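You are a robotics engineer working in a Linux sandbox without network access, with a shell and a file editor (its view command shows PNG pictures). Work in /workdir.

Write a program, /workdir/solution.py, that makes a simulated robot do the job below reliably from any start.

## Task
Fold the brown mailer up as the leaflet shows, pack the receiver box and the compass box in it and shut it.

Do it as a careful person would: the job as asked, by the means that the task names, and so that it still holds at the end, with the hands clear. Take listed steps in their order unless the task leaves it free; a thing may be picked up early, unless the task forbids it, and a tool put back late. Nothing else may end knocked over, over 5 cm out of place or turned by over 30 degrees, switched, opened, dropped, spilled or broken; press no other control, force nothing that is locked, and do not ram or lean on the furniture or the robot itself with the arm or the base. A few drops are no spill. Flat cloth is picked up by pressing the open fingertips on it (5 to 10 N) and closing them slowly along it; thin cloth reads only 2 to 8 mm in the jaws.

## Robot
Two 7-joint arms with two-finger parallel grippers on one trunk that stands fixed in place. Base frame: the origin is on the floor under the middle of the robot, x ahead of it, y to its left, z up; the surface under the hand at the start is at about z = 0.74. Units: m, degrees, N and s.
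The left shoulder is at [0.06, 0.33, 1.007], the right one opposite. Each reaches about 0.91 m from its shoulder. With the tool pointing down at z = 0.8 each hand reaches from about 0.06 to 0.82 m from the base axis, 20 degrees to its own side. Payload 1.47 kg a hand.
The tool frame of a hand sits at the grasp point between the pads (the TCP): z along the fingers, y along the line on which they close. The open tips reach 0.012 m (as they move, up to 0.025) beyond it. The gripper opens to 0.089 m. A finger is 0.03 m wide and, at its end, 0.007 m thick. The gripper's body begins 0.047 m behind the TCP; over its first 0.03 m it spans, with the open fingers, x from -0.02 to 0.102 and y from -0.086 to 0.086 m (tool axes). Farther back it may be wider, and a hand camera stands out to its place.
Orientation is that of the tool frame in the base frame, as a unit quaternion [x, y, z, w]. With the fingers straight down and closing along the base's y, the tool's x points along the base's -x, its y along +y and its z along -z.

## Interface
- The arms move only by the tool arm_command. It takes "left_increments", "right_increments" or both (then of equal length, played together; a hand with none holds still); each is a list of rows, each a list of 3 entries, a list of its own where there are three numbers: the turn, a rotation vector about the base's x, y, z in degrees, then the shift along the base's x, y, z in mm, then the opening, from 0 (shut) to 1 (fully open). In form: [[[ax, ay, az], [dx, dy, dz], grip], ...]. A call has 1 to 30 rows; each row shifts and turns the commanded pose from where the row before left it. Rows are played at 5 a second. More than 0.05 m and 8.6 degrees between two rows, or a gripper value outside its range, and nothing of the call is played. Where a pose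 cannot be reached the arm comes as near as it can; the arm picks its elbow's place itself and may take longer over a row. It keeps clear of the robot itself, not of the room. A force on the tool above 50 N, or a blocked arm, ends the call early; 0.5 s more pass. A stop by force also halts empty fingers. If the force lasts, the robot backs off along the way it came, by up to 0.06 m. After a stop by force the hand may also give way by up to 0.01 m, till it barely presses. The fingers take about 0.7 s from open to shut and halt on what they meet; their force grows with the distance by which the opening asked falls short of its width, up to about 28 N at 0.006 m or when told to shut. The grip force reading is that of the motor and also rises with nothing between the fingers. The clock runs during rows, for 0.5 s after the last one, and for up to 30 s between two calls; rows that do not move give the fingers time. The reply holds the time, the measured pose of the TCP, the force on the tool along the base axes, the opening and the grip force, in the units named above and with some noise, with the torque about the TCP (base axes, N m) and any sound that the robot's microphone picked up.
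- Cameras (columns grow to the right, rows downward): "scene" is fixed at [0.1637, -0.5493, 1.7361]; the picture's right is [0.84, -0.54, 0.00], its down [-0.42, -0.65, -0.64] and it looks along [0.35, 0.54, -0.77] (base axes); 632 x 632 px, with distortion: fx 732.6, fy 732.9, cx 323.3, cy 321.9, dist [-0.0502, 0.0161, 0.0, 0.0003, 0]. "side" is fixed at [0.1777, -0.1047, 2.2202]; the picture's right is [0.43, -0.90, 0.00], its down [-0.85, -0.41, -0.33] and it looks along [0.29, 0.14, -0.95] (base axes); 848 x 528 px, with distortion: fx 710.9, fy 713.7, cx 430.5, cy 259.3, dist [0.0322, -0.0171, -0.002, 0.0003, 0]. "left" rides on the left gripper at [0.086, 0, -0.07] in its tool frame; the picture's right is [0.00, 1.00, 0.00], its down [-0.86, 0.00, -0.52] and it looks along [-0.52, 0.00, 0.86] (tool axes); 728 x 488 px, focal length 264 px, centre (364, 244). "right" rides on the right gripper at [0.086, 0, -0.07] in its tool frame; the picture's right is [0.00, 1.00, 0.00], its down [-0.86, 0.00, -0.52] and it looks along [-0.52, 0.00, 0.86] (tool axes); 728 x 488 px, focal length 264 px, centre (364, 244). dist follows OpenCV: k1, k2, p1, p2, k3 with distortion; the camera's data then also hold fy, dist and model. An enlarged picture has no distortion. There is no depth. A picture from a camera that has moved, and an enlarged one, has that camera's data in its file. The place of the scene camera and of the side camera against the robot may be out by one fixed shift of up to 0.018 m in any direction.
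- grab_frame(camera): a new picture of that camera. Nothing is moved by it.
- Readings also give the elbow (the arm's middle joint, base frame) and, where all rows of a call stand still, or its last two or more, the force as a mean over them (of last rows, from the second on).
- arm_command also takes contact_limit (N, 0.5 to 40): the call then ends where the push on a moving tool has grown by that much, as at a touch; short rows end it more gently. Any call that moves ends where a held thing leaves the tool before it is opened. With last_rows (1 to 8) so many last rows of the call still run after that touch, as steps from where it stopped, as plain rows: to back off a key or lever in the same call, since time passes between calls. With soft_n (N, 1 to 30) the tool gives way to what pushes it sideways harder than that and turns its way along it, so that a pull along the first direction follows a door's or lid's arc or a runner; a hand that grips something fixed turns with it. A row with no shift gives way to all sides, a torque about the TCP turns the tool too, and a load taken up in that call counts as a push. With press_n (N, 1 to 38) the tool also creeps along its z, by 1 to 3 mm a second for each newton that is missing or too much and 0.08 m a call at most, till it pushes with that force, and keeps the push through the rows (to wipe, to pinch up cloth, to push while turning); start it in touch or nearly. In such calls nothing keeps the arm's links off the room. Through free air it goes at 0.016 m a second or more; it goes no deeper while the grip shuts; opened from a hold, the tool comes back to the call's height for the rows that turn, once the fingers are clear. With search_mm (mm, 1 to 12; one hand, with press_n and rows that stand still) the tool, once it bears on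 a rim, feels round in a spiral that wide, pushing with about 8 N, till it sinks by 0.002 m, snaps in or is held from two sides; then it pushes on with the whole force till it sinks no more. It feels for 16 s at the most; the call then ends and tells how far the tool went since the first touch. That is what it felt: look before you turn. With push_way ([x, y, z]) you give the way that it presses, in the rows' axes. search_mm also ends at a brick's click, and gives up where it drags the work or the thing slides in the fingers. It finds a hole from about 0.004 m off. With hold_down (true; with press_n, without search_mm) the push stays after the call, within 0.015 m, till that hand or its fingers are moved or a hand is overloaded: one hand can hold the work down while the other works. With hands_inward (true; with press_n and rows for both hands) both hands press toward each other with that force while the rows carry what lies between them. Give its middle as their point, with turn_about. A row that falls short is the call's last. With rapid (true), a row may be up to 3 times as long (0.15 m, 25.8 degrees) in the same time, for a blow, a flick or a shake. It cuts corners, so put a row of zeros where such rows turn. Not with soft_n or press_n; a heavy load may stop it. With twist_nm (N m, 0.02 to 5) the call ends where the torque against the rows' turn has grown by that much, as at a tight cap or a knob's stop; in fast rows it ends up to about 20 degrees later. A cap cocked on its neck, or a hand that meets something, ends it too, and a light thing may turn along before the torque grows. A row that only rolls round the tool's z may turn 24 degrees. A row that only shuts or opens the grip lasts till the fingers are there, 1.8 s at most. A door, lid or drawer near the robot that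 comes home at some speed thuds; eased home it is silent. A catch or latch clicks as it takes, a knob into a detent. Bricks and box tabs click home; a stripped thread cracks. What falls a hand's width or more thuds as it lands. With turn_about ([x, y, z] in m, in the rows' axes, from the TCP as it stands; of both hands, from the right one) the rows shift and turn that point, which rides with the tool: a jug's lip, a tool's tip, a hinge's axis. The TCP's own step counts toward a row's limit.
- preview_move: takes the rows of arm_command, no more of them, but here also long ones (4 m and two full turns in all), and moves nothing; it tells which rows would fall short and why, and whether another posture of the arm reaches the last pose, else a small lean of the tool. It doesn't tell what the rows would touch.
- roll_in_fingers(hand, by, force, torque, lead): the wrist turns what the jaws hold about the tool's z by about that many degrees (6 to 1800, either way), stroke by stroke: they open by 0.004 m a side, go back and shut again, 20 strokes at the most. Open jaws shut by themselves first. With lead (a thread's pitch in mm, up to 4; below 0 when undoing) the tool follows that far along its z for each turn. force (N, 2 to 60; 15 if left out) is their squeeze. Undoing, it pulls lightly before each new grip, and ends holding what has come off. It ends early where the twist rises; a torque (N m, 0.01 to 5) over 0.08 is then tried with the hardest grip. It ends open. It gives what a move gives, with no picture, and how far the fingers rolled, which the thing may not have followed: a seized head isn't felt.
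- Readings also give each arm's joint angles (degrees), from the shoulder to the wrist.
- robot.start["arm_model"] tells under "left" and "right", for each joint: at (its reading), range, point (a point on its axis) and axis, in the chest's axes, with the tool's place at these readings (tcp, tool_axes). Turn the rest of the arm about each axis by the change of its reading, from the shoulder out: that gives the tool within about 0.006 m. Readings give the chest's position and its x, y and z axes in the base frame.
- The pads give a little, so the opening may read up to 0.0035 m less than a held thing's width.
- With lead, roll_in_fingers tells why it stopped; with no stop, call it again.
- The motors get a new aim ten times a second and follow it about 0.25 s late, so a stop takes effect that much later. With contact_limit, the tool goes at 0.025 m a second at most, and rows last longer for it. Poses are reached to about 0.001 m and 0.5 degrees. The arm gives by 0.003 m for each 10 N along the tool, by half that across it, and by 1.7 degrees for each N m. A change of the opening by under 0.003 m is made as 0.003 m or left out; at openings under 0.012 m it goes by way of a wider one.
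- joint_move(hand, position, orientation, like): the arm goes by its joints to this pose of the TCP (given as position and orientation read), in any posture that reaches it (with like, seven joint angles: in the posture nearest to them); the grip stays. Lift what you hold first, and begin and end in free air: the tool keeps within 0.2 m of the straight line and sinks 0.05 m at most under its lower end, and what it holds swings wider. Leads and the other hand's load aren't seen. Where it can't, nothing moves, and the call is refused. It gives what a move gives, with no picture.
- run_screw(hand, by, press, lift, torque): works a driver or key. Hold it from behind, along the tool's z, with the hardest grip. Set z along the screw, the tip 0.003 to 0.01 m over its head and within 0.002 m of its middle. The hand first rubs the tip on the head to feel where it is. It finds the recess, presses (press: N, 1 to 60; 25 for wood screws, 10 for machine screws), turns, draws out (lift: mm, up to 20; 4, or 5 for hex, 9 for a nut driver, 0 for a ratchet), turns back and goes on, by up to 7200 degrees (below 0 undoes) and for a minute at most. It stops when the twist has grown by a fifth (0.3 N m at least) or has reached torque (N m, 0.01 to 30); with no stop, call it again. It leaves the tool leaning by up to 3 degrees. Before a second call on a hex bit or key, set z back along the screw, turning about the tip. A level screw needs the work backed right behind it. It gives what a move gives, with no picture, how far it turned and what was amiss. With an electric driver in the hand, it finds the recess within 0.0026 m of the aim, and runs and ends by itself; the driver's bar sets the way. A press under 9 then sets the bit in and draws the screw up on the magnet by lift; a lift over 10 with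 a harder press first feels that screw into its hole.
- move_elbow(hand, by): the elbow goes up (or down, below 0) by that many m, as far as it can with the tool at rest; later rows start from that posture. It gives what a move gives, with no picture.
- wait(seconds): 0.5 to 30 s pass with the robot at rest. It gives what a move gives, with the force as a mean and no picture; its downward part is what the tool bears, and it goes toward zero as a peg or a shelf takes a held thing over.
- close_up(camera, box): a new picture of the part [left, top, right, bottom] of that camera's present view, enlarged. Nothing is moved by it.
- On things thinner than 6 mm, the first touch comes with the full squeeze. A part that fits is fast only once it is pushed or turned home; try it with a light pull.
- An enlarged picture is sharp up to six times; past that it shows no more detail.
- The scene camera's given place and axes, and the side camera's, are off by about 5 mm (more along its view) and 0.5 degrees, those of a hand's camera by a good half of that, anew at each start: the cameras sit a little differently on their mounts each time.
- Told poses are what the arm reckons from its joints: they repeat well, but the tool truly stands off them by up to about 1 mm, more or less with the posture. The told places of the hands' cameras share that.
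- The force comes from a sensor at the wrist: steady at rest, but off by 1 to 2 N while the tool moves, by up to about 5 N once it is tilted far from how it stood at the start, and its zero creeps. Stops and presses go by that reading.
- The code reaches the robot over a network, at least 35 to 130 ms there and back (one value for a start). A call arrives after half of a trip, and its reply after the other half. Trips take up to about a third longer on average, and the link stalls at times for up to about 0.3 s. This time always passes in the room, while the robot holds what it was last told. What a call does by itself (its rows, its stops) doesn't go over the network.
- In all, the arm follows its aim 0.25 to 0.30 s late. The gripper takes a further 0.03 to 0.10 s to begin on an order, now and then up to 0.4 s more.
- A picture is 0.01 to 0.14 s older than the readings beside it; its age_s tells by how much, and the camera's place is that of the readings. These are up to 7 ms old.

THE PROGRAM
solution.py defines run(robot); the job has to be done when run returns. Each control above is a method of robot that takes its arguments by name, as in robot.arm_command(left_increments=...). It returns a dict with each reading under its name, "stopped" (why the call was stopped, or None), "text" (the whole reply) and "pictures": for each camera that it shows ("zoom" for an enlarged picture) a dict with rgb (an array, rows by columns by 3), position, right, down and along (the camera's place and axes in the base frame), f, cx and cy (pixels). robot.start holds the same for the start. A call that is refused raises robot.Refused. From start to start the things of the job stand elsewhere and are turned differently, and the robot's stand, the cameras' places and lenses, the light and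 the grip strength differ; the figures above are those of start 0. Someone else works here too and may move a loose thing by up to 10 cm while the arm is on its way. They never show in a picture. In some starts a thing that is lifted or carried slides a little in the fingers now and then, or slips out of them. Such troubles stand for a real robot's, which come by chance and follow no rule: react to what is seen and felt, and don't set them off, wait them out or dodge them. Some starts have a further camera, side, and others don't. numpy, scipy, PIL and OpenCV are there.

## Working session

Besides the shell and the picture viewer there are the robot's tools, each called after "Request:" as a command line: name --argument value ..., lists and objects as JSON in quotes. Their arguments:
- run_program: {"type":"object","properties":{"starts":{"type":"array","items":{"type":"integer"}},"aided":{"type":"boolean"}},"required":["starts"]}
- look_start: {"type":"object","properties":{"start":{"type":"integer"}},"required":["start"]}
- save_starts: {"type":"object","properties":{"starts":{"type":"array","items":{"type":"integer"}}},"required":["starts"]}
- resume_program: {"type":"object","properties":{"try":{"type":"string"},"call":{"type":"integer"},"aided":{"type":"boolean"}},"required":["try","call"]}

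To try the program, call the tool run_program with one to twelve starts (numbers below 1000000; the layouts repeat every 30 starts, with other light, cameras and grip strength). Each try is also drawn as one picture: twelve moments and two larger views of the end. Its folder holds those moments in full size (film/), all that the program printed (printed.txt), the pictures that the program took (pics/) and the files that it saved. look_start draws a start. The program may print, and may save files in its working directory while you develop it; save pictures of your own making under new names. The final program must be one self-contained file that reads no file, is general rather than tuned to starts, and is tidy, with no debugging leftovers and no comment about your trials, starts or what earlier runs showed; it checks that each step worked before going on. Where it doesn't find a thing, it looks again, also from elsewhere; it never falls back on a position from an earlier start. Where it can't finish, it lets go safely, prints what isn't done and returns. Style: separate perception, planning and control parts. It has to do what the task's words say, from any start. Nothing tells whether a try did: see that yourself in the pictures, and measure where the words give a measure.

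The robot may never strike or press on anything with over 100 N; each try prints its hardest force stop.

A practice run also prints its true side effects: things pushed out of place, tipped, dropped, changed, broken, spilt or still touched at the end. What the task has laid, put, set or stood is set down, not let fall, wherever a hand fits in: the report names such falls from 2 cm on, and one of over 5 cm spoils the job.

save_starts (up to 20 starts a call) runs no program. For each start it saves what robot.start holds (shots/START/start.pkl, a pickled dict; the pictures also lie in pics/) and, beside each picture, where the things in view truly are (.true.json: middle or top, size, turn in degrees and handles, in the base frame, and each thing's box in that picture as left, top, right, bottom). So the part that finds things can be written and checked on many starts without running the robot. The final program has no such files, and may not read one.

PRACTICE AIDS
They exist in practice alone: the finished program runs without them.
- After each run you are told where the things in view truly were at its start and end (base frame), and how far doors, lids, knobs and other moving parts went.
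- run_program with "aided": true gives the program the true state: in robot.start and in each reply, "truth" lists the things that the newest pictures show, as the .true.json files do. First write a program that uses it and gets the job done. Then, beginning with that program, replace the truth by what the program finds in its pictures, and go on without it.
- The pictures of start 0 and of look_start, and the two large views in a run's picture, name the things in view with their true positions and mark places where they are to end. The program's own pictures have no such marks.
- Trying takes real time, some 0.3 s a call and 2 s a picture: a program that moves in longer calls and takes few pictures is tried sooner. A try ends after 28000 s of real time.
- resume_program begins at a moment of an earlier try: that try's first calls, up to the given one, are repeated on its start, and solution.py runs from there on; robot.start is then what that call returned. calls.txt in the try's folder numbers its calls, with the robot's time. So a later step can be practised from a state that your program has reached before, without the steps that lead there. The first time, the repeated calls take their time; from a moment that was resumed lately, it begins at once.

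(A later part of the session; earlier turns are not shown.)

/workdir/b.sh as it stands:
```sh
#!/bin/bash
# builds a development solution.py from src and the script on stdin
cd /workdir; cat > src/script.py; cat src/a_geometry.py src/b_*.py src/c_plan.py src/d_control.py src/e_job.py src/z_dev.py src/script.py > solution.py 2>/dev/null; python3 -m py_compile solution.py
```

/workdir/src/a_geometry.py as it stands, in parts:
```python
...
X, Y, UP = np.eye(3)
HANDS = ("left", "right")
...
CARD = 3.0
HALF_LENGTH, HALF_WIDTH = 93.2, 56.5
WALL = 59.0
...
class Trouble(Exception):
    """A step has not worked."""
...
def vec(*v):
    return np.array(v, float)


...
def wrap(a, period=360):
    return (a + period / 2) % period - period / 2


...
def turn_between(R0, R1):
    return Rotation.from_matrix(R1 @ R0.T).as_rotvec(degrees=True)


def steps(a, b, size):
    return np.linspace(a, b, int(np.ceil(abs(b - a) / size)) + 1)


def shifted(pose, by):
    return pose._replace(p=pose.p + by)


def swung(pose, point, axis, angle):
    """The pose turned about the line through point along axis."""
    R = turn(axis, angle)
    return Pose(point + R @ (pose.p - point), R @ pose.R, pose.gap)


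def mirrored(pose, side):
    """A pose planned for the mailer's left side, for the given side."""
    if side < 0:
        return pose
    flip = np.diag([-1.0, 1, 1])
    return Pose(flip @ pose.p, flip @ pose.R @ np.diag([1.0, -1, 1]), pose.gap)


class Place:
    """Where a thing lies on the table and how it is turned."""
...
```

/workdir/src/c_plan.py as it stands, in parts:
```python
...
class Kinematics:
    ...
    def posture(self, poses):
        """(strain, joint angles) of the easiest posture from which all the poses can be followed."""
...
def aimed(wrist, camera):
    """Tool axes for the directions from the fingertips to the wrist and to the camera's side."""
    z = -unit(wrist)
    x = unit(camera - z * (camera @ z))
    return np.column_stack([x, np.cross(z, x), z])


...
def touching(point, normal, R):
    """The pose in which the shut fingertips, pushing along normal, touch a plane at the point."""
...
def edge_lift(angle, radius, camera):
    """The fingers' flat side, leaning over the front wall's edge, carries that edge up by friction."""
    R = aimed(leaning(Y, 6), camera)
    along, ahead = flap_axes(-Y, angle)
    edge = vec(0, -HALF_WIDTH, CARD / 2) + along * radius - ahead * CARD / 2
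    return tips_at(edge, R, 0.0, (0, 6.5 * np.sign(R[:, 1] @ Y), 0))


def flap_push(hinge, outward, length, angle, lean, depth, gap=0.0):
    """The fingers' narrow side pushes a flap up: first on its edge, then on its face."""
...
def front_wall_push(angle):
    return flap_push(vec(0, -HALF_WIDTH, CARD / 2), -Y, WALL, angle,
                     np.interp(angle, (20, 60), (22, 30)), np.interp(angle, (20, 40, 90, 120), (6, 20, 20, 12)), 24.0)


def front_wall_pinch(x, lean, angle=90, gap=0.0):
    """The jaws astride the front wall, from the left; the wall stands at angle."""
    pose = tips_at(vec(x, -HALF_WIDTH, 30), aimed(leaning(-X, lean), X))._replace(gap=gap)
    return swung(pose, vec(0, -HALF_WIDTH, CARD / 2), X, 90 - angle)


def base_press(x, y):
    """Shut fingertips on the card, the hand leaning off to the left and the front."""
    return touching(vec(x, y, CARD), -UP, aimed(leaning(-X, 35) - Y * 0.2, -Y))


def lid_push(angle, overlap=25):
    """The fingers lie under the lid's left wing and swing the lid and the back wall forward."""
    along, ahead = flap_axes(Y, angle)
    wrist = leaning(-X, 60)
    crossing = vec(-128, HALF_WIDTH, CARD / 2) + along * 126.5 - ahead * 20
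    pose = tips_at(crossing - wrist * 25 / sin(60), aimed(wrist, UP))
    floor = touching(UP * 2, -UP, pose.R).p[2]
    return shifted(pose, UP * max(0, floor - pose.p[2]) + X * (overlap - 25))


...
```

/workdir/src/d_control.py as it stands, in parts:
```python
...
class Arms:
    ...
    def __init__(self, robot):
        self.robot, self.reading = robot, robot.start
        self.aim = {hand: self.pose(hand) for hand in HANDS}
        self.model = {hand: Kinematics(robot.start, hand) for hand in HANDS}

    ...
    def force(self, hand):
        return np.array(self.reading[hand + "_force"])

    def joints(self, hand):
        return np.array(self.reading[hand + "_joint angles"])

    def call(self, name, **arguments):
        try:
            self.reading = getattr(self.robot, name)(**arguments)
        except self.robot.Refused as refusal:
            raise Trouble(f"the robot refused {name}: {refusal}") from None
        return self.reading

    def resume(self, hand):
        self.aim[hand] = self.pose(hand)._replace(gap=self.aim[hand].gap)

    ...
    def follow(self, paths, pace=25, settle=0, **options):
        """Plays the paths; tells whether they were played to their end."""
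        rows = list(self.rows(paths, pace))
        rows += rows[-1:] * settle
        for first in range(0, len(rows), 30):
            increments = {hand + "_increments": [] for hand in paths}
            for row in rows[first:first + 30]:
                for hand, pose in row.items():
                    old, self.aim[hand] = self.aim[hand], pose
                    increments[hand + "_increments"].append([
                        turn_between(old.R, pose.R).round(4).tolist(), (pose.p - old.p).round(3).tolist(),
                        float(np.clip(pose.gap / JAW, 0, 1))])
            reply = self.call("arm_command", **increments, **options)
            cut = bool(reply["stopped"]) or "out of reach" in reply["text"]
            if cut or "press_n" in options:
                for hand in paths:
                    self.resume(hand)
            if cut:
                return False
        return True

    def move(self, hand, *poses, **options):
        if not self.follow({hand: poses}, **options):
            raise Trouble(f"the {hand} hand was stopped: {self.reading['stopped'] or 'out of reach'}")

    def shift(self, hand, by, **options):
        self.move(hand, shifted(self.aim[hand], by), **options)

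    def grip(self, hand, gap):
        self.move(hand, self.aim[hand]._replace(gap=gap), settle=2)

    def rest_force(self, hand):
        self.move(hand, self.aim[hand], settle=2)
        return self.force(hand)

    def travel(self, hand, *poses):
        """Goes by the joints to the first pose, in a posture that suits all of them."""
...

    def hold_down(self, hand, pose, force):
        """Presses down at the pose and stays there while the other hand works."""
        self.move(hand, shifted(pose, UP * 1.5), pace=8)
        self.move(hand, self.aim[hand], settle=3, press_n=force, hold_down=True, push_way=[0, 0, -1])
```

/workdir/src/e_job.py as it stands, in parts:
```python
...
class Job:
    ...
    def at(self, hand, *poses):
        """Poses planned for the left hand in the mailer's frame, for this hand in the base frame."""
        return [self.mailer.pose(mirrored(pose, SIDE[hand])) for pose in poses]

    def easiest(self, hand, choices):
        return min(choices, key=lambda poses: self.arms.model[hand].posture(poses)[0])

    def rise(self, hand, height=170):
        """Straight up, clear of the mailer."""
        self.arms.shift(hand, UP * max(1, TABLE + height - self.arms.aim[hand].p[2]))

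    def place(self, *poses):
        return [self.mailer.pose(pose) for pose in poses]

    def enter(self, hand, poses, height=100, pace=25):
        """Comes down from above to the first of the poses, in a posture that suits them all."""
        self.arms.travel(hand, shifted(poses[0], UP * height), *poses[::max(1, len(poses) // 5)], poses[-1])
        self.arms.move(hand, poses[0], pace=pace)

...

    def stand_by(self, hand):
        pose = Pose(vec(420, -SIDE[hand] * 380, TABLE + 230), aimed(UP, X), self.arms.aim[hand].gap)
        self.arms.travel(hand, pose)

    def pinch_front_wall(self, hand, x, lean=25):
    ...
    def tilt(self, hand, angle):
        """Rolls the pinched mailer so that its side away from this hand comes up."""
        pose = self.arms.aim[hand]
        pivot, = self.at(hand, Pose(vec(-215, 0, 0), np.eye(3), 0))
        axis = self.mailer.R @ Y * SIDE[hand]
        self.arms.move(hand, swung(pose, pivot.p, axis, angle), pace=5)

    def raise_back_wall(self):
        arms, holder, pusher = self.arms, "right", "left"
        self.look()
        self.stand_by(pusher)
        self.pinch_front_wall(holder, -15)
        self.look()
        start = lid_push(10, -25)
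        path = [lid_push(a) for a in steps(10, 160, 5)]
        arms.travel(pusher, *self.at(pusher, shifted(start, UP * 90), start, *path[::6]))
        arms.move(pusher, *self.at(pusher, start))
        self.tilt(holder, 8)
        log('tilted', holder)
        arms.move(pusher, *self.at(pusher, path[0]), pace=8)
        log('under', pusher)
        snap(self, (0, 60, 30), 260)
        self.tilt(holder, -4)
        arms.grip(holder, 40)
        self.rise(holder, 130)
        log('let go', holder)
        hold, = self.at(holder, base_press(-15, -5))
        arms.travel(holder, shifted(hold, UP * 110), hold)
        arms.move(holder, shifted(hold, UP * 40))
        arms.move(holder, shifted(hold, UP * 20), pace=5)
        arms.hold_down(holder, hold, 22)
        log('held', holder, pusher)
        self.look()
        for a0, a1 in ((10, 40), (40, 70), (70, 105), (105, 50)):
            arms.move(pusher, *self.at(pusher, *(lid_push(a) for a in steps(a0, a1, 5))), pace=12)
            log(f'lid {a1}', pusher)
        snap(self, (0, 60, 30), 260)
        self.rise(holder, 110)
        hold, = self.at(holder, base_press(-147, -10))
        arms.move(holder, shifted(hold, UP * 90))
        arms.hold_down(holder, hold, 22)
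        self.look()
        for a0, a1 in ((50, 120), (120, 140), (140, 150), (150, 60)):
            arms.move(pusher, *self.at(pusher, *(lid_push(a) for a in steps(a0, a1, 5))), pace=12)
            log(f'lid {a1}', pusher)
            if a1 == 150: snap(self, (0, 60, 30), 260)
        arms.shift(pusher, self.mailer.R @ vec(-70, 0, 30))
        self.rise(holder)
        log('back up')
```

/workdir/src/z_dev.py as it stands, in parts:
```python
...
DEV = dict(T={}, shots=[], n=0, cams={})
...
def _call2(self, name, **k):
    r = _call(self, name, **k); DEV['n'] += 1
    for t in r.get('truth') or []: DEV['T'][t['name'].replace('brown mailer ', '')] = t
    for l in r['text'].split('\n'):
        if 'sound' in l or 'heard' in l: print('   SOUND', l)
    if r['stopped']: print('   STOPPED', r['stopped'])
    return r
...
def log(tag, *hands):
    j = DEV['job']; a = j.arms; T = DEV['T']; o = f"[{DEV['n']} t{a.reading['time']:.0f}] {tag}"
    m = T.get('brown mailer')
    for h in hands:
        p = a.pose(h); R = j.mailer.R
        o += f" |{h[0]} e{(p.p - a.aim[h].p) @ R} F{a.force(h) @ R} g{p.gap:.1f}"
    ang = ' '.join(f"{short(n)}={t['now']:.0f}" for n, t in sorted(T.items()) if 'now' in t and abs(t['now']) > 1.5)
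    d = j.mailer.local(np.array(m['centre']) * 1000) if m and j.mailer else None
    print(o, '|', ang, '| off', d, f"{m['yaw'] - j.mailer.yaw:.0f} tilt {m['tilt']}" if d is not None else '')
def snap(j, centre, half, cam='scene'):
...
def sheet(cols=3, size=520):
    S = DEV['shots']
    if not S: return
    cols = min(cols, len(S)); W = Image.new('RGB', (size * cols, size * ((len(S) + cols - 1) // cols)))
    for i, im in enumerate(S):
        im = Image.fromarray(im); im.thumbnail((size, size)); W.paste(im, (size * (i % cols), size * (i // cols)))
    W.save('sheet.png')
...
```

```bash
cd /workdir; grep -h "passed its limit" runs/*/printed.txt | grep -o "limit at [0-9.]* N" | sort | uniq -c
python3 - <<'EOF'
s=open('src/z_dev.py').read()
s=s.replace("    for l in r['text'].split('\\n'):","    if name=='arm_command' and not r['stopped'] and 'press_n' not in k:\n        for h in HANDS:\n            if h+'_increments' in k: DEV.setdefault('rec',[]).append((h,self.joints(h),self.pose(h).p-self.aim[h].p,turn_between(self.aim[h].R,self.pose(h).R),self.force(h),np.array(r[h+'_moment'])))\n    for l in r['text'].split('\\n'):")
s=s.replace("        sheet()\n","        sheet()\n        import pickle; pickle.dump(DEV.get('rec'),open('rec.pkl','wb'))\n")
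open('src/z_dev.py','w').write(s)
EOF
./b.sh <<'EOF'
def bear(j,targets,zero,n=1,gain=0.4):
    a=j.arms
    for i in range(n):
        P={h:[shifted(a.aim[h],-gain*(j.mailer.R@vec(*t)-(a.force(h)-zero[h]))*vec(1.3,1.3,1))] for h,t in targets.items()}
        if not a.follow(P,pace=2,settle=2): raise Trouble('stop')
def script(j):
    a=j.arms
    j.look()
    j.rise('right',60); j.rise('left',100)
    R=aimed(vec(-.5,.5,1),vec(-1,1,0))
    pose,=j.place(touching(vec(0,10,CARD),-UP,R))
    j.enter('left',[shifted(pose,UP*4)])
    zero={'left':a.rest_force('left')}
    a.shift('left',-UP*4)
    for F in (6,12,18,24,30,30):
        bear(j,{'left':(0,0,F)},zero); log(f'F{F}','left')
    for i in range(2): a.call('wait',seconds=20); log('wait','left')
    j.look()
    start,=j.place(shifted(edge_lift(0,WALL+3,-X),-UP*.5))
    a.move('right',shifted(start,UP*20),start)
    zero['right']=a.rest_force('right'); sq=0
    for F in (3,6,10,14,17,17,17):
        sq+=(F+(a.force('right')-zero['right'])@j.mailer.R@Y)/1.5
        a.move('right',*j.place(edge_lift(0,WALL-sq,-X)),pace=2,settle=2)
        bear(j,{'left':(0,F*.5+1,30)},zero); log(f'P{F} {sq:.1f}','left','right')
    for a0,a1 in ((0,10),(10,22),(22,35),(35,45)):
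        a.move('right',*j.place(*(edge_lift(x,WALL-sq,-X) for x in steps(a0,a1,3))),pace=3,settle=2); log(f'L{a1}','left','right')
        sq+=np.clip((17+(a.force('right')-zero['right'])@j.mailer.R@Y)/1.5,-2,4)
    a.shift('right',j.mailer.R@vec(0,-45,0),pace=4); log('rel','left','right')
EOF
```

```text
     17 limit at 50 N
```

Request:
resume_program --try "runs/024_start26" --call 10 --aided true

```text
start 26: the program ran to its end; ended at 109 s after 35 calls; force stops 0; side effects: dx mailer is still touched; picture: runs/029_start26/film.png
truly, at the start (base frame, m): brown mailer middle [0.522, 0.103, 0.741], turned -87.0 degrees; receiver box middle [0.565, 0.381, 0.748], turned -115.0 degrees; brown mailer inside top [0.526, 0.103, 0.743], turned -87.0 degrees; compass box middle [0.6, -0.261, 0.748], turned -117.0 degrees; brown mailer right inner wall middle [0.531, -0.085, 0.741], turned to 0.0 degrees (shut 90.0, open 0.0); brown mailer right front ear middle [0.443, -0.016, 0.741], turned to -0.0 degrees (shut 90.0, open 0.0); brown mailer right wall top middle [0.53, -0.053, 0.741], turned to 0.0 degrees (shut 90.0, open 0.0); brown mailer right outer wall middle [0.528, -0.02, 0.741], turned to -0.0 degrees (shut 90.0, open 0.0); brown mailer right back ear middle [0.612, -0.008, 0.741], turned to 0.0 degrees (shut 90.0, open 0.0); brown mailer front wall middle [0.437, 0.099, 0.741], turned to 0.0 degrees (shut 90.0, open 0.0); brown mailer left front ear middle [0.433, 0.214, 0.741], turned to -0.0 degrees (shut 90.0, open 0.0); brown mailer left wall top middle [0.515, 0.259, 0.741], turned to 0.0 degrees (shut 90.0, open 0.0); brown mailer left inner wall middle [0.514, 0.291, 0.741], turned to 0.0 degrees (shut 90.0,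 open 0.0); brown mailer left outer wall middle [0.517, 0.226, 0.741], turned to -0.0 degrees (shut 90.0, open 0.0); brown mailer back wall middle [0.609, 0.107, 0.741], turned to -0.0 degrees (shut 90.0, open 0.0); brown mailer right lid wing middle [0.698, 0.007, 0.741], turned to 0.0 degrees (shut 90.0, open 0.0)
truly, at the end (base frame, m): brown mailer middle [0.526, 0.102, 0.741], turned -88.0 degrees; receiver box middle [0.565, 0.381, 0.748], turned -115.0 degrees; brown mailer inside top [0.53, 0.102, 0.743], turned -88.0 degrees; compass box middle [0.6, -0.261, 0.748], turned -117.0 degrees; brown mailer front wall middle [0.441, 0.099, 0.748], turned to 12.2 degrees (shut 90.0, open 0.0); brown mailer back wall middle [0.612, 0.106, 0.741], turned to 0.0 degrees (shut 90.0, open 0.0); brown mailer left outer wall middle [0.521, 0.225, 0.741], turned to 0.0 degrees (shut 90.0, open 0.0); brown mailer right outer wall middle [0.531, -0.021, 0.742], turned to 0.1 degrees (shut 90.0, open 0.0); brown mailer right front ear middle [0.447, -0.016, 0.747], turned to 0.0 degrees (shut 90.0, open 0.0); brown mailer left front ear middle [0.437, 0.213, 0.747], turned to 0.0 degrees (shut 90.0, open 0.0); brown mailer left back ear middle [0.606, 0.221, 0.742], turned to 0.0 degrees (shut 90.0, open 0.0); brown mailer right back ear middle [0.615, -0.009, 0.742], turned to 0.0 degrees (shut 90.0, open 0.0); brown mailer left wall top middle [0.519, 0.258, 0.742], turned to -0.0 degrees (shut 90.0, open 0.0); brown mailer right wall top middle [0.533, -0.053, 0.742], turned to -0.0 degrees (shut 90.0, open 0.0); brown mailer lid middle [0.696, 0.11, 0.742], turned to -0.0 degrees (shut 90.0, open 0.0); brown mailer left inner wall middle [0.518, 0.29, 0.742], turned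 to -0.0 degrees (shut 90.0, open 0.0)
truly, parts that move: brown mailer right inner wall turns from 90 (shut) to 0 (open) degrees: 0 at the start, 0 to 0 on the way, 0 at the end; brown mailer right front ear turns from 90 (shut) to 0 (open) degrees: -0 at the start, -0 to -0 on the way, 0 at the end; brown mailer right wall top turns from 90 (shut) to 0 (open) degrees: 0 at the start, 0 to 0 on the way, -0 at the end; brown mailer right outer wall turns from 90 (shut) to 0 (open) degrees: -0 at the start, -0 to 0.2 on the way, 0.1 at the end; brown mailer right back ear turns from 90 (shut) to 0 (open) degrees: 0 at the start, 0 to 0 on the way, 0 at the end; brown mailer front wall turns from 90 (shut) to 0 (open) degrees: 0 at the start, 0 to 33.9 on the way, 12.2 at the end; brown mailer left front ear turns from 90 (shut) to 0 (open) degrees: -0 at the start, -0 to -0 on the way, 0 at the end; brown mailer left wall top turns from 90 (shut) to 0 (open) degrees: 0 at the start, 0 to 0 on the way, -0 at the end
[7 t28] F6 |l e[0.2 0.1 3.3] F[-1.1 -2.4  7.4] g0.0 |  | off [0. 0. 1.] 0 tilt 0
[8 t29] F12 |l e[0.8 1.3 5.2] F[0.8 0.7 9. ] g0.0 |  | off [0. 0. 1.] 0 tilt 0
[9 t31] F18 |l e[0.7 1.3 8.8] F[-2.  -4.2 16.4] g0.0 |  | off [0. 0. 1.] 0 tilt 0
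[10 t32] F24 |l e[ 1.8  3.5 12.1] F[-1.2 -3.2 22.5] g0.0 |  | off [0. 0. 1.] 0 tilt 0
[11 t34] F30 |l e[ 2.6  5.5 15.2] F[ 0.3 -0.4 26.3] g0.0 |  | off [0. 0. 1.] 0 tilt 0
[12 t35] F30 |l e[ 2.7  5.9 16.9] F[-0.1 -1.3 28.4] g0.0 |  | off [0. 0. 1.] 0 tilt 0
[13 t56] wait |l e[ 2.7  5.9 16.9] F[-0.2 -1.3 28.4] g0.0 |  | off [0.1 1.  1. ] 0 tilt 0
[14 t76] wait |l e[ 2.7  6.  16.9] F[-0.1 -1.4 28.3] g0.0 |  | off [0.1 1.  1. ] 0 tilt 0
[18 t82] P3 2.0 |l e[ 2.8  7.9 17.9] F[ 0.8  1.8 28.4] g0.0 |r e[-0.1 -2.2 -0.3] F[ 1.  -4.5  4.1] g0.0 |  | off [0. 0. 1.] 0 tilt 0
[20 t84] P6 2.8 |l e[ 2.6  9.2 18.7] F[ 0.2  2.1 29.7] g0.0 |r e[-0.1 -3.  -0.3] F[ 1.1 -5.1  4.5] g0.0 |  | off [0. 0. 1.] 0 tilt 0
[22 t87] P10 5.9 |l e[ 2.5 11.  19.2] F[ 1.   5.  30.1] g0.0 |r e[-0.1 -5.7 -0.3] F[ 3.  -9.7  7. ] g0.0 |  | off [0. 0. 1.] 0 tilt 0
[24 t90] P14 8.6 |l e[ 2.2 12.8 19.5] F[ 0.8  6.6 29.3] g0.0 |r e[-0.3 -8.2 -0.1] F[  4.3 -13.    8.2] g0.0 |  | off [0. 0. 1.] 0 tilt 0
[26 t92] P17 11.0 |l e[ 1.9 14.2 20.1] F[ 1.8 10.3 28.7] g0.0 |r e[ -0.4 -10.3  -0.1] F[  5.5 -16.7   9.5] g0.0 |  | off [0. 0. 1.] 0 tilt 0
[28 t95] P17 11.0 |l e[ 1.1 13.9 20.8] F[ 0.5  9.5 29.5] g0.0 |r e[ -0.4 -10.3  -0.1] F[  5.3 -16.7   9.7] g0.0 |  | off [0. 0. 1.] 0 tilt 0
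[30 t97] P17 10.9 |l e[ 1.  14.2 21.2] F[ 0.1  8.3 31.7] g0.0 |r e[ -0.5 -10.2  -0.1] F[  5.2 -16.4   9.6] g0.0 |  | off [0. 0. 1.] 0 tilt 0
[31 t99] L10 |l e[ 1.  14.3 21.2] F[-0.2  8.  32.1] g0.0 |r e[ -0.6 -10.5  -5.2] F[  0.7 -13.1  -0.9] g0.0 | FW=3 | off [0. 0. 1.] 0 tilt 0
[32 t101] L22 |l e[ 1.  14.3 21.2] F[ 0.   8.4 32. ] g0.0 |r e[ -0.6 -13.6  -6.4] F[  1.8 -17.8  -0.5] g0.0 | FW=11 | off [0. 0. 1.] 0 tilt 0
[33 t104] L35 |l e[ 0.9 14.5 21.2] F[ 0.1  8.9 31.6] g0.0 |r e[ -0.8 -13.9  -4.7] F[  4.5 -19.5   2.5] g0.0 | FW=22 | off [0. 0. 1.] -1 tilt 0
[34 t106] L45 |l e[ 0.9 14.5 21.2] F[ 0.1  9.  31.5] g0.0 |r e[ -0.9 -12.2  -2.2] F[  5.  -18.4   6.6] g0.0 | FW=34 | off [0. 0. 1.] -1 tilt 0
[35 t108] rel |l e[ 0.9 14.5 21.2] F[-0.3  8.1 32.6] g0.0 |r e[ 0.3  1.1 -0.5] F[ 0.2  0.2 -0.7] g0.0 | FW=12 | off [0. 0. 1.] -1 tilt 0
```

```bash
cd /workdir; cat runs/029*/printed.txt | cut -c1-200
```

```text
[7 t28] F6 |l e[0.2 0.1 3.3] F[-1.1 -2.4  7.4] g0.0 |  | off [0. 0. 1.] 0 tilt 0
[8 t29] F12 |l e[0.8 1.3 5.2] F[0.8 0.7 9. ] g0.0 |  | off [0. 0. 1.] 0 tilt 0
[9 t31] F18 |l e[0.7 1.3 8.8] F[-2.  -4.2 16.4] g0.0 |  | off [0. 0. 1.] 0 tilt 0
[10 t32] F24 |l e[ 1.8  3.5 12.1] F[-1.2 -3.2 22.5] g0.0 |  | off [0. 0. 1.] 0 tilt 0
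[11 t34] F30 |l e[ 2.6  5.5 15.2] F[ 0.3 -0.4 26.3] g0.0 |  | off [0. 0. 1.] 0 tilt 0
[12 t35] F30 |l e[ 2.7  5.9 16.9] F[-0.1 -1.3 28.4] g0.0 |  | off [0. 0. 1.] 0 tilt 0
[13 t56] wait |l e[ 2.7  5.9 16.9] F[-0.2 -1.3 28.4] g0.0 |  | off [0.1 1.  1. ] 0 tilt 0
[14 t76] wait |l e[ 2.7  6.  16.9] F[-0.1 -1.4 28.3] g0.0 |  | off [0.1 1.  1. ] 0 tilt 0
[18 t82] P3 2.0 |l e[ 2.8  7.9 17.9] F[ 0.8  1.8 28.4] g0.0 |r e[-0.1 -2.2 -0.3] F[ 1.  -4.5  4.1] g0.0 |  | off [0. 0. 1.] 0 tilt 0
[20 t84] P6 2.8 |l e[ 2.6  9.2 18.7] F[ 0.2  2.1 29.7] g0.0 |r e[-0.1 -3.  -0.3] F[ 1.1 -5.1  4.5] g0.0 |  | off [0. 0. 1.] 0 tilt 0
[22 t87] P10 5.9 |l e[ 2.5 11.  19.2] F[ 1.   5.  30.1] g0.0 |r e[-0.1 -5.7 -0.3] F[ 3.  -9.7  7. ] g0.0 |  | off [0. 0. 1.] 0 tilt 0
[24 t90] P14 8.6 |l e[ 2.2 12.8 19.5] F[ 0.8  6.6 29.3] g0.0 |r e[-0.3 -8.2 -0.1] F[  4.3 -13.    8.2] g0.0 |  | off [0. 0. 1.] 0 tilt 0
[26 t92] P17 11.0 |l e[ 1.9 14.2 20.1] F[ 1.8 10.3 28.7] g0.0 |r e[ -0.4 -10.3  -0.1] F[  5.5 -16.7   9.5] g0.0 |  | off [0. 0. 1.] 0 tilt 0
[28 t95] P17 11.0 |l e[ 1.1 13.9 20.8] F[ 0.5  9.5 29.5] g0.0 |r e[ -0.4 -10.3  -0.1] F[  5.3 -16.7   9.7] g0.0 |  | off [0. 0. 1.] 0 tilt 0
[30 t97] P17 10.9 |l e[ 1.  14.2 21.2] F[ 0.1  8.3 31.7] g0.0 |r e[ -0.5 -10.2  -0.1] F[  5.2 -16.4   9.6] g0.0 |  | off [0. 0. 1.] 0 tilt 0
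[31 t99] L10 |l e[ 1.  14.3 21.2] F[-0.2  8.  32.1] g0.0 |r e[ -0.6 -10.5  -5.2] F[  0.7 -13.1  -0.9] g0.0 | FW=3 | off [0. 0. 1.] 0 tilt 0
[32 t101] L22 |l e[ 1.  14.3 21.2] F[ 0.   8.4 32. ] g0.0 |r e[ -0.6 -13.6  -6.4] F[  1.8 -17.8  -0.5] g0.0 | FW=11 | off [0. 0. 1.] 0 tilt 0
[33 t104] L35 |l e[ 0.9 14.5 21.2] F[ 0.1  8.9 31.6] g0.0 |r e[ -0.8 -13.9  -4.7] F[  4.5 -19.5   2.5] g0.0 | FW=22 | off [0. 0. 1.] -1 tilt 0
[34 t106] L45 |l e[ 0.9 14.5 21.2] F[ 0.1  9.  31.5] g0.0 |r e[ -0.9 -12.2  -2.2] F[  5.  -18.4   6.6] g0.0 | FW=34 | off [0. 0. 1.] -1 tilt 0
[35 t108] rel |l e[ 0.9 14.5 21.2] F[-0.3  8.1 32.6] g0.0 |r e[ 0.3  1.1 -0.5] F[ 0.2  0.2 -0.7] g0.0 | FW=12 | off [0. 0. 1.] -1 tilt 0
```

```bash
cd /workdir; python3 - <<'EOF'
s=open('src/d_control.py').read()
a=s.index('    def hold_down')
s=s[:a]+'''    def tare(self, hand):
        self.move(hand, self.aim[hand], settle=2)
        self.zero[hand] = self.zero[hand] + self.force(hand)

    def bear(self, hand, force):
        """One step toward feeling this force on the tool."""
        self.shift(hand, (self.force(hand) - force) * vec(0.5, 0.5, 0.45), pace=2, settle=2)
'''
s=s.replace('''    def rest_force(self, hand):
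        self.move(hand, self.aim[hand], settle=2)
        return self.force(hand)

''','')
s=s.replace('return np.array(self.reading[hand + "_force"])','return self.reading[hand + "_force"] - self.zero[hand]')
s=s.replace('''        self.model = {''','''        self.zero = {hand: np.zeros(3) for hand in HANDS}
        self.model = {''')
s=s.replace('''            if cut or "press_n" in options:
                for hand in paths:
                    self.resume(hand)
            if cut:
''','''            if cut:
                for hand in paths:
                    self.resume(hand)
''')
open('src/d_control.py','w').write(s)
s=open('src/z_dev.py').read()
s=s.replace("self.force(h),np.array(r[h+'_moment'])","np.array(r[h+'_force']),np.array(r[h+'_moment'])")
open('src/z_dev.py','w').write(s)

s=open('src/c_plan.py').read()
a=s.index('def base_press'); b=s.index('def lid_push')
s=s[:a]+'''def card_press(x, y, wrist):
    """Shut fingertips on the flat card, leaning over their narrow side."""
    return touching(vec(x, y, CARD), -UP, aimed(wrist, wrist * vec(1, 1, 0)))


'''+s[b:]
open('src/c_plan.py','w').write(s)

s=open('src/e_job.py').read()
a=s.index('    def hold_down'); b=s.index('    def stand_by')
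s=s[:a]+'''    def hold_down(self, hand, pose, force):
        """Presses straight down, without dragging the card along."""
        self.enter(hand, [shifted(pose, UP * 5)])
        self.arms.tare(hand)
        self.arms.move(hand, pose, settle=2)
        for level in (*steps(0, force, 7)[1:], force):
            self.arms.bear(hand, UP * level)

    def let_up(self, hand, height=170):
        for share in (0.5, 0):
            self.arms.bear(hand, UP * share * self.arms.force(hand)[2])
        self.rise(hand, height)

    def prise_front_wall(self, push):
        """Pushes on the front wall's edge with that force and carries it up by friction."""
        arms, hand, back = self.arms, "right", self.mailer.R @ Y
        camera = min((X, -X), key=lambda c: arms.model[hand].posture(self.place(edge_lift(0, WALL, c)))[0])
        start, = self.place(shifted(edge_lift(0, WALL + 8, camera), -UP * 0.3))
        self.enter(hand, [shifted(start, UP * 10)])
        arms.tare(hand)
        arms.move(hand, start, pace=5)
        squeeze = -2.0
        for level in (0.3 * push, 0.6 * push, 0.9 * push, push):
            arms.bear("left", UP * 31 + back * level / 2)
            squeeze += min(5, (level + arms.force(hand) @ back) / 1.5)
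            arms.move(hand, *self.place(edge_lift(0, WALL - squeeze, camera)), pace=2, settle=2)
        for a0, a1 in ((0, 10), (10, 22), (22, 35), (35, 52)):
            squeeze += np.clip((push + arms.force(hand) @ back) / 1.5, -2, 4)
            arms.move(hand, *self.place(*(edge_lift(a, WALL - squeeze, camera) for a in steps(a0, a1, 3))), pace=3, settle=2)
        log(f'prised sq {squeeze:.1f}', hand, 'left')
        arms.shift(hand, -back * 50, pace=5)
        arms.bear("left", UP * 24)
        self.rise(hand, 110)

    def raise_front_wall(self):
        arms = self.arms
        self.hold_down("left", *self.place(card_press(0, 10, vec(-0.55, 0.4, 1))), 30)
        self.look()
        self.prise_front_wall(16)
        log('released', 'left')
        self.look()
        path = self.place(shifted(front_wall_push(15), -Y * 20), *(front_wall_push(a) for a in steps(15, 142, 4)))
        self.enter("right", path, 90)
        arms.move("right", *path, pace=6)
        log('overfolded', "right", "left")
        arms.move("right", *self.place(*(front_wall_push(a) for a in steps(142, 60, 8))), pace=10)
        self.rise("right")
        self.let_up("left")
        log('front up')

'''+s[b:]
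a=s.index('    def raise_back_wall')
s=s[:a]+'''    def raise_back_wall(self):
        arms, holder, pusher = self.arms, "right", "left"
        self.look()
        self.stand_by(pusher)
        self.pinch_front_wall(holder, -30)
        self.look()
        path = self.at(pusher, lid_push(10, -25), *(lid_push(a) for a in steps(10, 160, 5)))
        self.enter(pusher, path, 90)
        self.tilt(holder, 8)
        log('tilted', holder)
        arms.move(pusher, path[1], pace=8)
        log('under', pusher)
        snap(self, (0, 60, 30), 260)
        self.tilt(holder, -8)
        arms.grip(holder, 40)
        self.rise(holder, 130)
        log('let go', holder)
        self.hold_down(holder, *self.at(holder, card_press(-15, 0, vec(-0.7, -0.2, 1))), 20)
        log('held', holder, pusher)
        self.look()
        for a0, a1 in ((10, 40), (40, 70), (70, 105), (105, 50)):
            arms.move(pusher, *self.at(pusher, *(lid_push(a) for a in steps(a0, a1, 5))), pace=12)
            log(f'lid {a1}', pusher)
            if a1 in (40, 105): snap(self, (0, 60, 30), 260)
        self.let_up(holder, 130)
        self.hold_down(holder, *self.at(holder, card_press(-147, 0, vec(-0.7, -0.1, 1))), 15)
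        self.look()
        for a0, a1 in ((50, 120), (120, 140), (140, 150), (150, 60)):
            arms.move(pusher, *self.at(pusher, *(lid_push(a) for a in steps(a0, a1, 5))), pace=12)
            log(f'lid {a1}', pusher)
            if a1 == 150: snap(self, (0, 60, 30), 260)
        arms.shift(pusher, self.mailer.R @ vec(-70, 0, 30))
        self.let_up(holder)
        log('back up')

    def drag(self, target):
        arms, hand = self.arms, "right"
        self.look()
        self.stand_by("left")
        grasp = front_wall_pinch(-30, 0, 83, 0)
        turned = wrap(target.yaw - self.mailer.yaw)
        way = [Place(self.mailer.x + t * (target.x - self.mailer.x), self.mailer.y + t * (target.y - self.mailer.y), self.mailer.yaw + t * turned) for t in np.linspace(0, 1, 12)]
        path = self.easiest(hand, [[place.pose(swung(mirrored(grasp, 1), mirrored(grasp, 1).p, grasp.R[:, 2], flip)) for place in way] for flip in (0, 180)])
        self.enter(hand, [pose._replace(gap=50) for pose in path], 90, 15)
        arms.grip(hand, 0)
        log('pinched', hand)
        arms.move(hand, *path, pace=15)
        arms.grip(hand, 40)
        self.rise(hand)
        self.mailer = target
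        log('dragged', hand)
'''
open('src/e_job.py','w').write(s)
EOF
./b.sh <<'EOF'
def script(j):
    j.look()
    j.raise_front_wall()
    j.drag(Place(500,30,-90))
    j.raise_back_wall()
EOF
```

```text
(no output)
```

Request:
run_program --starts '[26]' --aided true

```text
start 26: the program ran to its end; ended at 176 s after 98 calls; force stops 0; side effects: none; picture: runs/030_start26/film.png
truly, at the start (base frame, m): brown mailer middle [0.522, 0.103, 0.741], turned -87.0 degrees; receiver box middle [0.565, 0.381, 0.748], turned -115.0 degrees; brown mailer inside top [0.526, 0.103, 0.743], turned -87.0 degrees; compass box middle [0.6, -0.261, 0.748], turned -117.0 degrees; brown mailer right inner wall middle [0.531, -0.085, 0.741], turned to 0.0 degrees (shut 90.0, open 0.0); brown mailer right front ear middle [0.443, -0.016, 0.741], turned to -0.0 degrees (shut 90.0, open 0.0); brown mailer right wall top middle [0.53, -0.053, 0.741], turned to 0.0 degrees (shut 90.0, open 0.0); brown mailer right outer wall middle [0.528, -0.02, 0.741], turned to -0.0 degrees (shut 90.0, open 0.0); brown mailer right back ear middle [0.612, -0.008, 0.741], turned to 0.0 degrees (shut 90.0, open 0.0); brown mailer front wall middle [0.437, 0.099, 0.741], turned to 0.0 degrees (shut 90.0, open 0.0); brown mailer left front ear middle [0.433, 0.214, 0.741], turned to -0.0 degrees (shut 90.0, open 0.0); brown mailer left wall top middle [0.515, 0.259, 0.741], turned to 0.0 degrees (shut 90.0, open 0.0); brown mailer left inner wall middle [0.514, 0.291, 0.741], turned to 0.0 degrees (shut 90.0, open 0.0); brown mailer left outer wall middle [0.517, 0.226, 0.741], turned to -0.0 degrees (shut 90.0, open 0.0); brown mailer back wall middle [0.609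, 0.107, 0.741], turned to -0.0 degrees (shut 90.0, open 0.0); brown mailer right lid wing middle [0.698, 0.007, 0.741], turned to 0.0 degrees (shut 90.0, open 0.0)
truly, at the end (base frame, m): brown mailer middle [0.478, 0.028, 0.742], turned -83.0 degrees; receiver box middle [0.565, 0.381, 0.748], turned -115.0 degrees; brown mailer inside top [0.482, 0.028, 0.743], turned -83.0 degrees; compass box middle [0.6, -0.261, 0.748], turned -117.0 degrees; brown mailer left lid wing middle [0.567, 0.143, 0.847], turned to 10.3 degrees (shut 90.0, open 0.0); brown mailer right lid wing middle [0.596, -0.061, 0.845], turned to 1.2 degrees (shut 90.0, open 0.0); brown mailer right front ear middle [0.427, -0.094, 0.768], turned to -0.9 degrees (shut 90.0, open 0.0); brown mailer right back ear middle [0.561, -0.077, 0.767], turned to -0.2 degrees (shut 90.0, open 0.0); brown mailer left back ear middle [0.532, 0.151, 0.767], turned to -0.2 degrees (shut 90.0, open 0.0); brown mailer right wall top middle [0.498, -0.127, 0.742], turned to 0.8 degrees (shut 90.0, open 0.0); brown mailer right outer wall middle [0.494, -0.094, 0.742], turned to -0.0 degrees (shut 90.0, open 0.0); brown mailer right inner wall middle [0.502, -0.159, 0.742], turned to 0.5 degrees (shut 90.0, open 0.0); brown mailer tuck flap middle [0.617, 0.046, 0.918], turned to 0.0 degrees (shut 90.0, open 0.0); brown mailer lid middle [0.583, 0.041, 0.844], turned to 1.1 degrees (shut 90.0, open 0.0); brown mailer front wall middle [0.412, 0.019, 0.769], turned to 70.5 degrees (shut 90.0, open 0.0); brown mailer back wall middle [0.547, 0.037, 0.768], turned to 63.9 degrees (shut 90.0, open 0.0)
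truly, parts that move: brown mailer right inner wall turns from 90 (shut) to 0 (open) degrees: 0 at the start, 0 to 0.5 on the way, 0.5 at the end; brown mailer right front ear turns from 90 (shut) to 0 (open) degrees: -0 at the start, -5.4 to -0 on the way, -0.9 at the end; brown mailer right wall top turns from 90 (shut) to 0 (open) degrees: 0 at the start, 0 to 0.8 on the way, 0.8 at the end; brown mailer right outer wall turns from 90 (shut) to 0 (open) degrees: -0 at the start, -0.1 to 2 on the way, -0 at the end; brown mailer right back ear turns from 90 (shut) to 0 (open) degrees: 0 at the start, -0.2 to 0.4 on the way, -0.2 at the end; brown mailer front wall turns from 90 (shut) to 0 (open) degrees: 0 at the start, 0 to 137.9 on the way, 70.5 at the end; brown mailer left front ear turns from 90 (shut) to 0 (open) degrees: -0 at the start, -5.4 to -0 on the way, -0.9 at the end; brown mailer left wall top turns from 90 (shut) to 0 (open) degrees: 0 at the start, 0 to 0 on the way, -0 at the end
[28 t49] prised sq 10.5 |r e[ -0.8 -10.5   0.4] F[  6.  -18.3  10.9] g0.0 |l e[ 1.4 13.2 20.7] F[ 0.4  6.8 30.6] g0.0 | FW=42 | off [0. 0. 1.] 0 tilt 0
[31 t55] released |l e[ 1.3 10.4 17.3] F[-0.1  4.4 27.5] g0.0 | FW=17 | off [0. 0. 1.] 0 tilt 0
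[36 t68] overfolded |r e[-0.8 -4.3  1.1] F[ 2.  -8.2  5.3] g24.1 |l e[ 1.4 10.4 17.3] F[ 0.1  4.7 27.1] g0.0 | FW=138 LFE=-5 RFE=-5 | off [0. 0. 1.] 0 tilt 0
[41 t79] front up | FW=71 | off [-0.1 -2.   2. ] 0 tilt 0
[46 t90] pinched |r e[ 0.3 -0.3  1.7] F[ 0.9 -0.8  4.7] g2.9 | FW=83 | off [-1.   0.1  2. ] 0 tilt 0
[49 t96] dragged |r e[-0.  -0.7  0.8] F[ 0.5 -0.2  0.7] g40.0 | FW=71 | off [-1.  0.  1.] 0 tilt 0
[54 t104] pinched |r e[ 0.3 -0.1  0.4] F[ 0.2 -0.7  3.4] g2.9 | FW=83 | off [ 1. -0.  2.] 0 tilt 0
[57 t111] tilted |r e[-0.2  0.4  0.2] F[ 0.7 -0.7  0.8] g2.9 | FW=80 ROW=2 | off [ 1. -0. 28.] 0 tilt 8
[58 t113] under |l e[-0.4  0.  -0. ] F[ 0.2  0.1 -1.1] g0.0 | FW=81 LLW=3 | off [ 2.  1. 30.] 0 tilt 8
[63 t118] let go |r e[ 0.3 -0.2 -0.9] F[ 0.5 -0.1  0.5] g40.0 | FW=71 LLW=2 | off [-1.  1. 14.] 0 tilt 8
[72 t134] held |r e[-3.   3.3 13.4] F[ 1.2 -1.5 17.2] g0.0 |l e[-0.3 -0.1  0.2] F[ 0.2  0.5 -1.9] g0.0 | BW=12 FW=71 LLW=14 lid=6 | off [-2.  2.  1.] -1 tilt 0
[73 t136] lid 40 |l e[-0.7 -0.2  0.1] F[-0.8  0.1 -3.1] g0.0 | BW=25 FW=71 LLW=26 lid=8 | off [0. 0. 1.] 0 tilt 0
[75 t138] lid 70 |l e[-0.2 -0.4  0.6] F[-0.5  1.4 -1.6] g0.0 | BW=58 FW=71 LLW=21 lid=8 | off [0. 0. 1.] 0 tilt 0
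[76 t140] lid 105 |l e[-0.6 -0.3  0.6] F[-0.1  1.2 -0.9] g0.0 | BW=96 FW=71 LLW=18 lid=7 | off [0. 0. 1.] 0 tilt 0
[78 t143] lid 50 |l e[-0.6 -0.9  0.3] F[ 0.6  0.2 -0.5] g0.0 | BW=45 FW=71 LLW=11 | off [0. 0. 1.] 0 tilt 0
[90 t162] lid 120 |l e[-0.8 -0.4  0.6] F[-0.4  0.9 -0.4] g0.0 | BW=44 FW=70 LLW=21 lid=4 ROW=2 | off [  1. -14.   5.] 5 tilt 2
[91 t164] lid 140 |l e[-0.2 -0.5  0.2] F[0.6 1.1 0.4] g0.0 | BW=44 FW=70 LLW=21 lid=4 | off [  2. -20.   1.] 7 tilt 0
[92 t165] lid 150 |l e[-0.7 -0.3  0.4] F[0.6 0.5 1.3] g0.0 | BW=44 FW=70 LLW=20 lid=4 | off [  2. -20.   1.] 7 tilt 0
[94 t170] lid 60 |l e[-0.1 -0.2  0.9] F[ 0.7 -0.3 -0.4] g0.0 | BW=64 FW=70 LLW=10 | off [  2. -20.   1.] 8 tilt 0
[98 t176] back up | BW=64 FW=70 LLW=10 | off [  2. -21.   2.] 7 tilt 0
```

View /workdir/runs/030_start26/sheet.png

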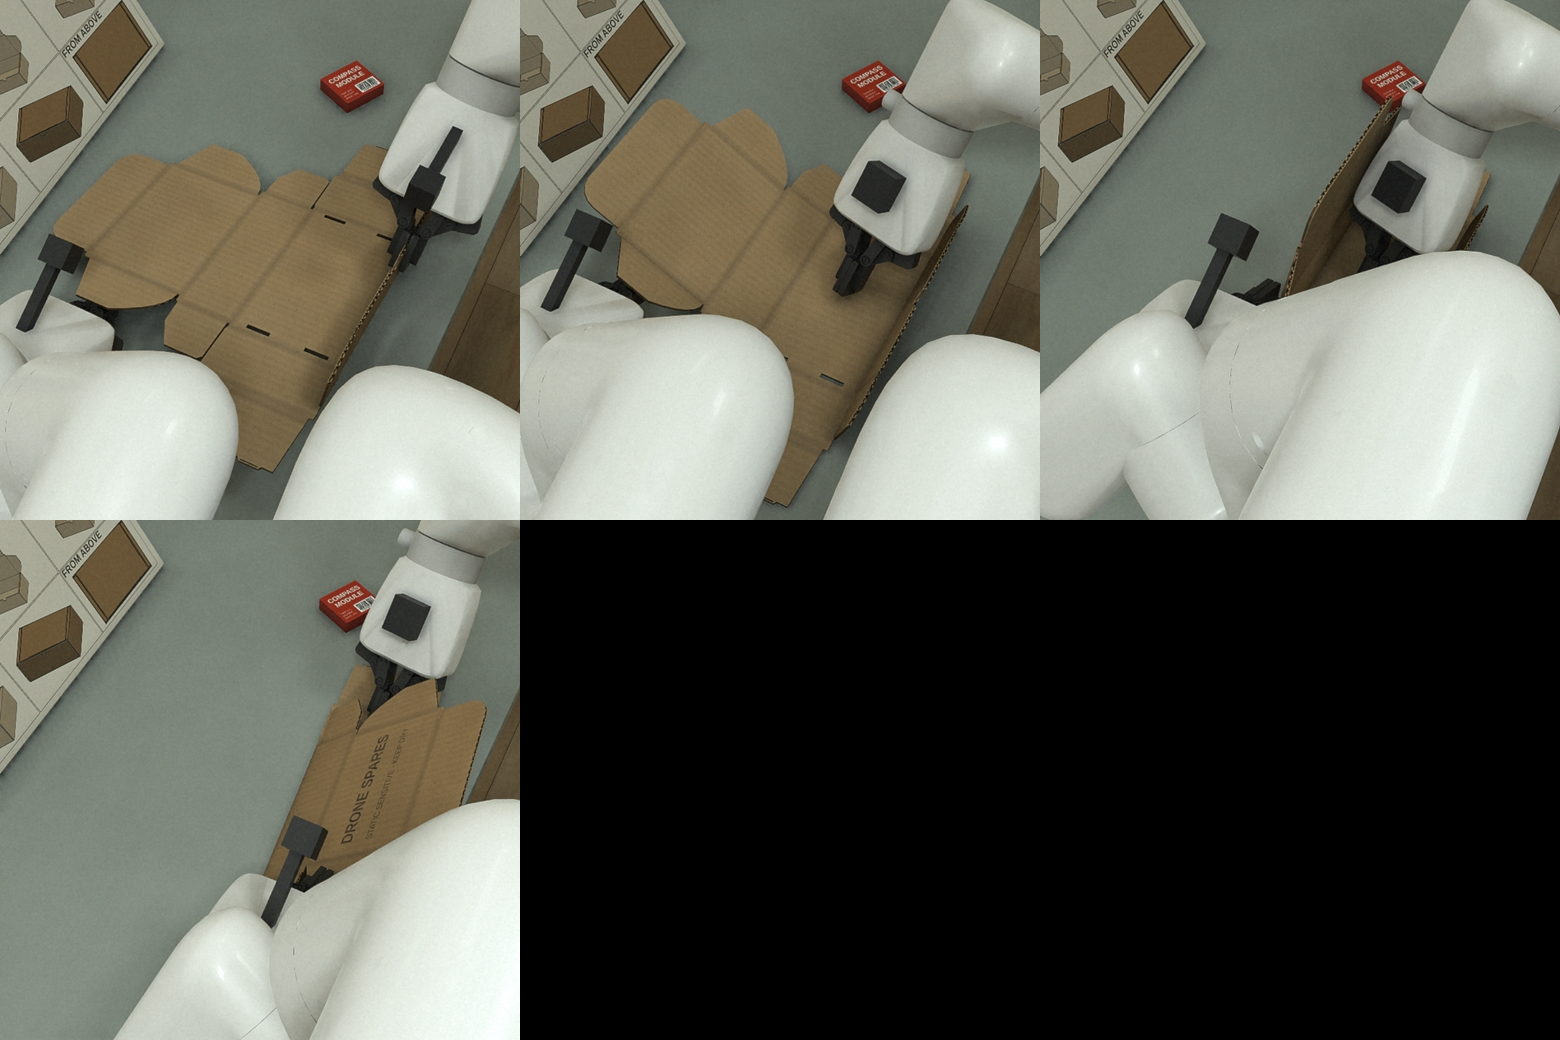

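View /workdir/runs/030_start26/film.png

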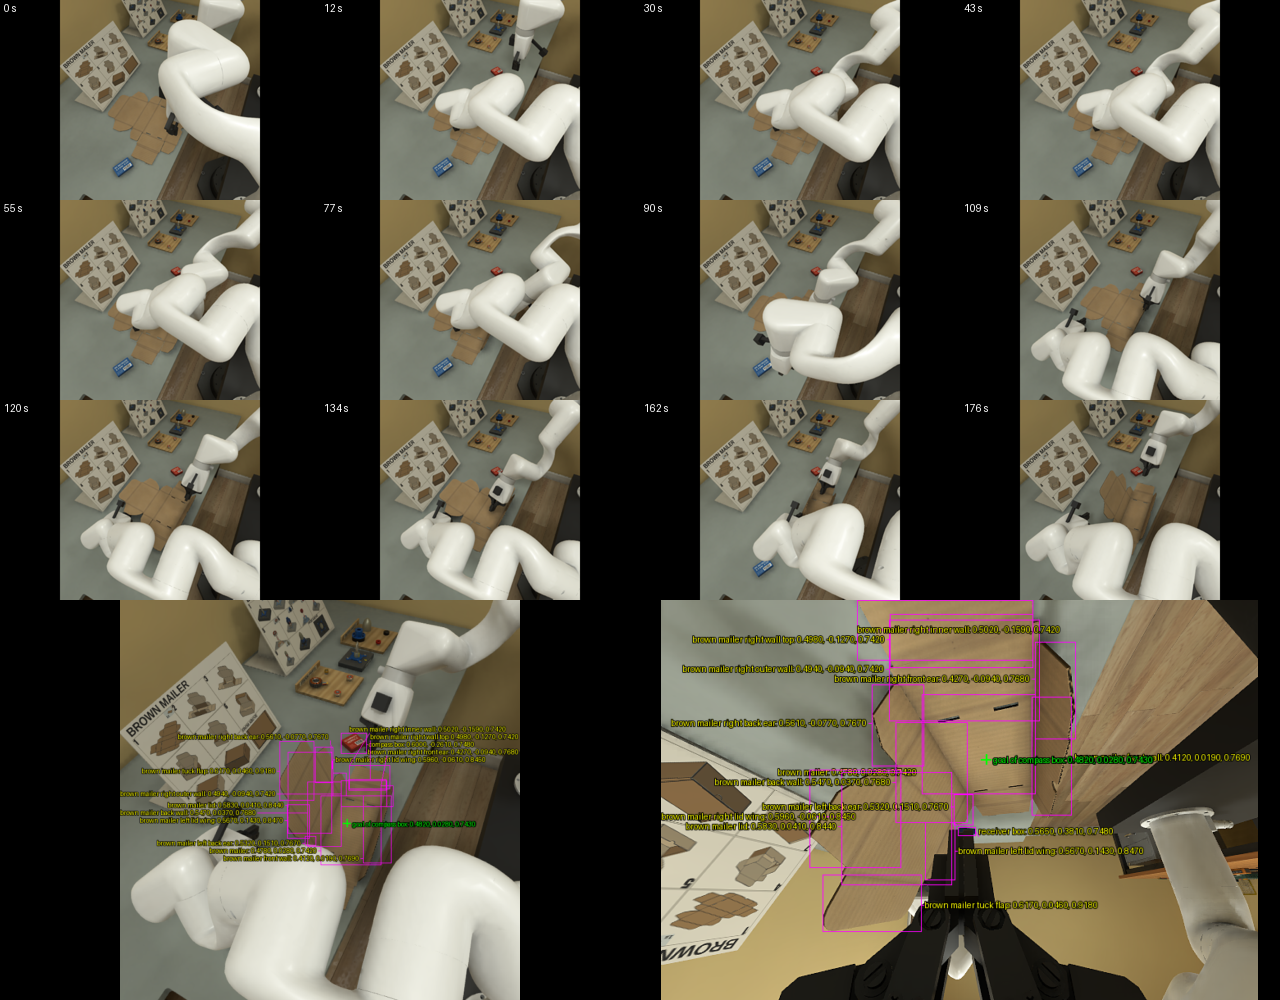

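```bash
cd /workdir; python3 - <<'EOF'
s=open('src/z_dev.py').read()
s=s.replace("    m = T.get('brown mailer')\n","    m = T.get('brown mailer')\n",1)
s=s.replace("DEV['T'][t['name'].replace('brown mailer ', '')] = t\n    if","DEV['T'][t['name'].replace('brown mailer ', '')] = dict(t, n=DEV['n'])\n    if")
s=s.replace("""{t['now']:.0f}" for n""","""{t['now']:.0f}{'' if t.get('n',0)>=DEV['n']-1 else '?'}" for n""")
open('src/z_dev.py','w').write(s)
EOF
grep -n "'n'\]" src/z_dev.py | cut -c1-150
./b.sh <<'EOF'
def script(j):
    a=j.arms
    j.look()
    j.hold_down("left", *j.place(card_press(0, 28, vec(-0.55, 0.4, 1))), 18)
    j.look()
    def fp(x):
        return flap_push(vec(0, -HALF_WIDTH, CARD / 2), -Y, WALL, x, 30, 12, 24.0)
    path=j.place(*(fp(x) for x in steps(60,130,5)))
    j.enter('right',path,90)
    a.move('right',*path)
    last=130
    for top in (150,165,180,195,210,210):
        a.move('right',*j.place(*(fp(x) for x in steps(last,top,4))),pace=5,settle=1); log(f'top {top}','right')
        if top==195: snap(j,(0,-30,20),170)
        a.move('right',*j.place(*(fp(x) for x in steps(top,65,6))),pace=8,settle=1); log('rest','right'); last=65
    j.rise('right'); j.let_up('left'); log('end')
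EOF
```

```text
8:    r = _call(self, name, **k); DEV['n'] += 1
9:    for t in r.get('truth') or []: DEV['T'][t['name'].replace('brown mailer ', '')] = dict(t, n=DEV['n'])
20:    j = DEV['job']; a = j.arms; T = DEV['T']; o = f"[{DEV['n']} t{a.reading['time']:.0f}] {tag}"
25:    ang = ' '.join(f"{short(n)}={t['now']:.0f}{'' if t.get('n',0)>=DEV['n']-1 else '?'}" for n, t in sorted(T.items()) if 'now' in t and abs(t['now
29:    r = j.arms.robot; DEV['n'] += 1
33:        if cam not in DEV['cams']: DEV['cams'][cam] = r.grab_frame(camera=cam)['pictures'][cam]; DEV['n'] += 1
```

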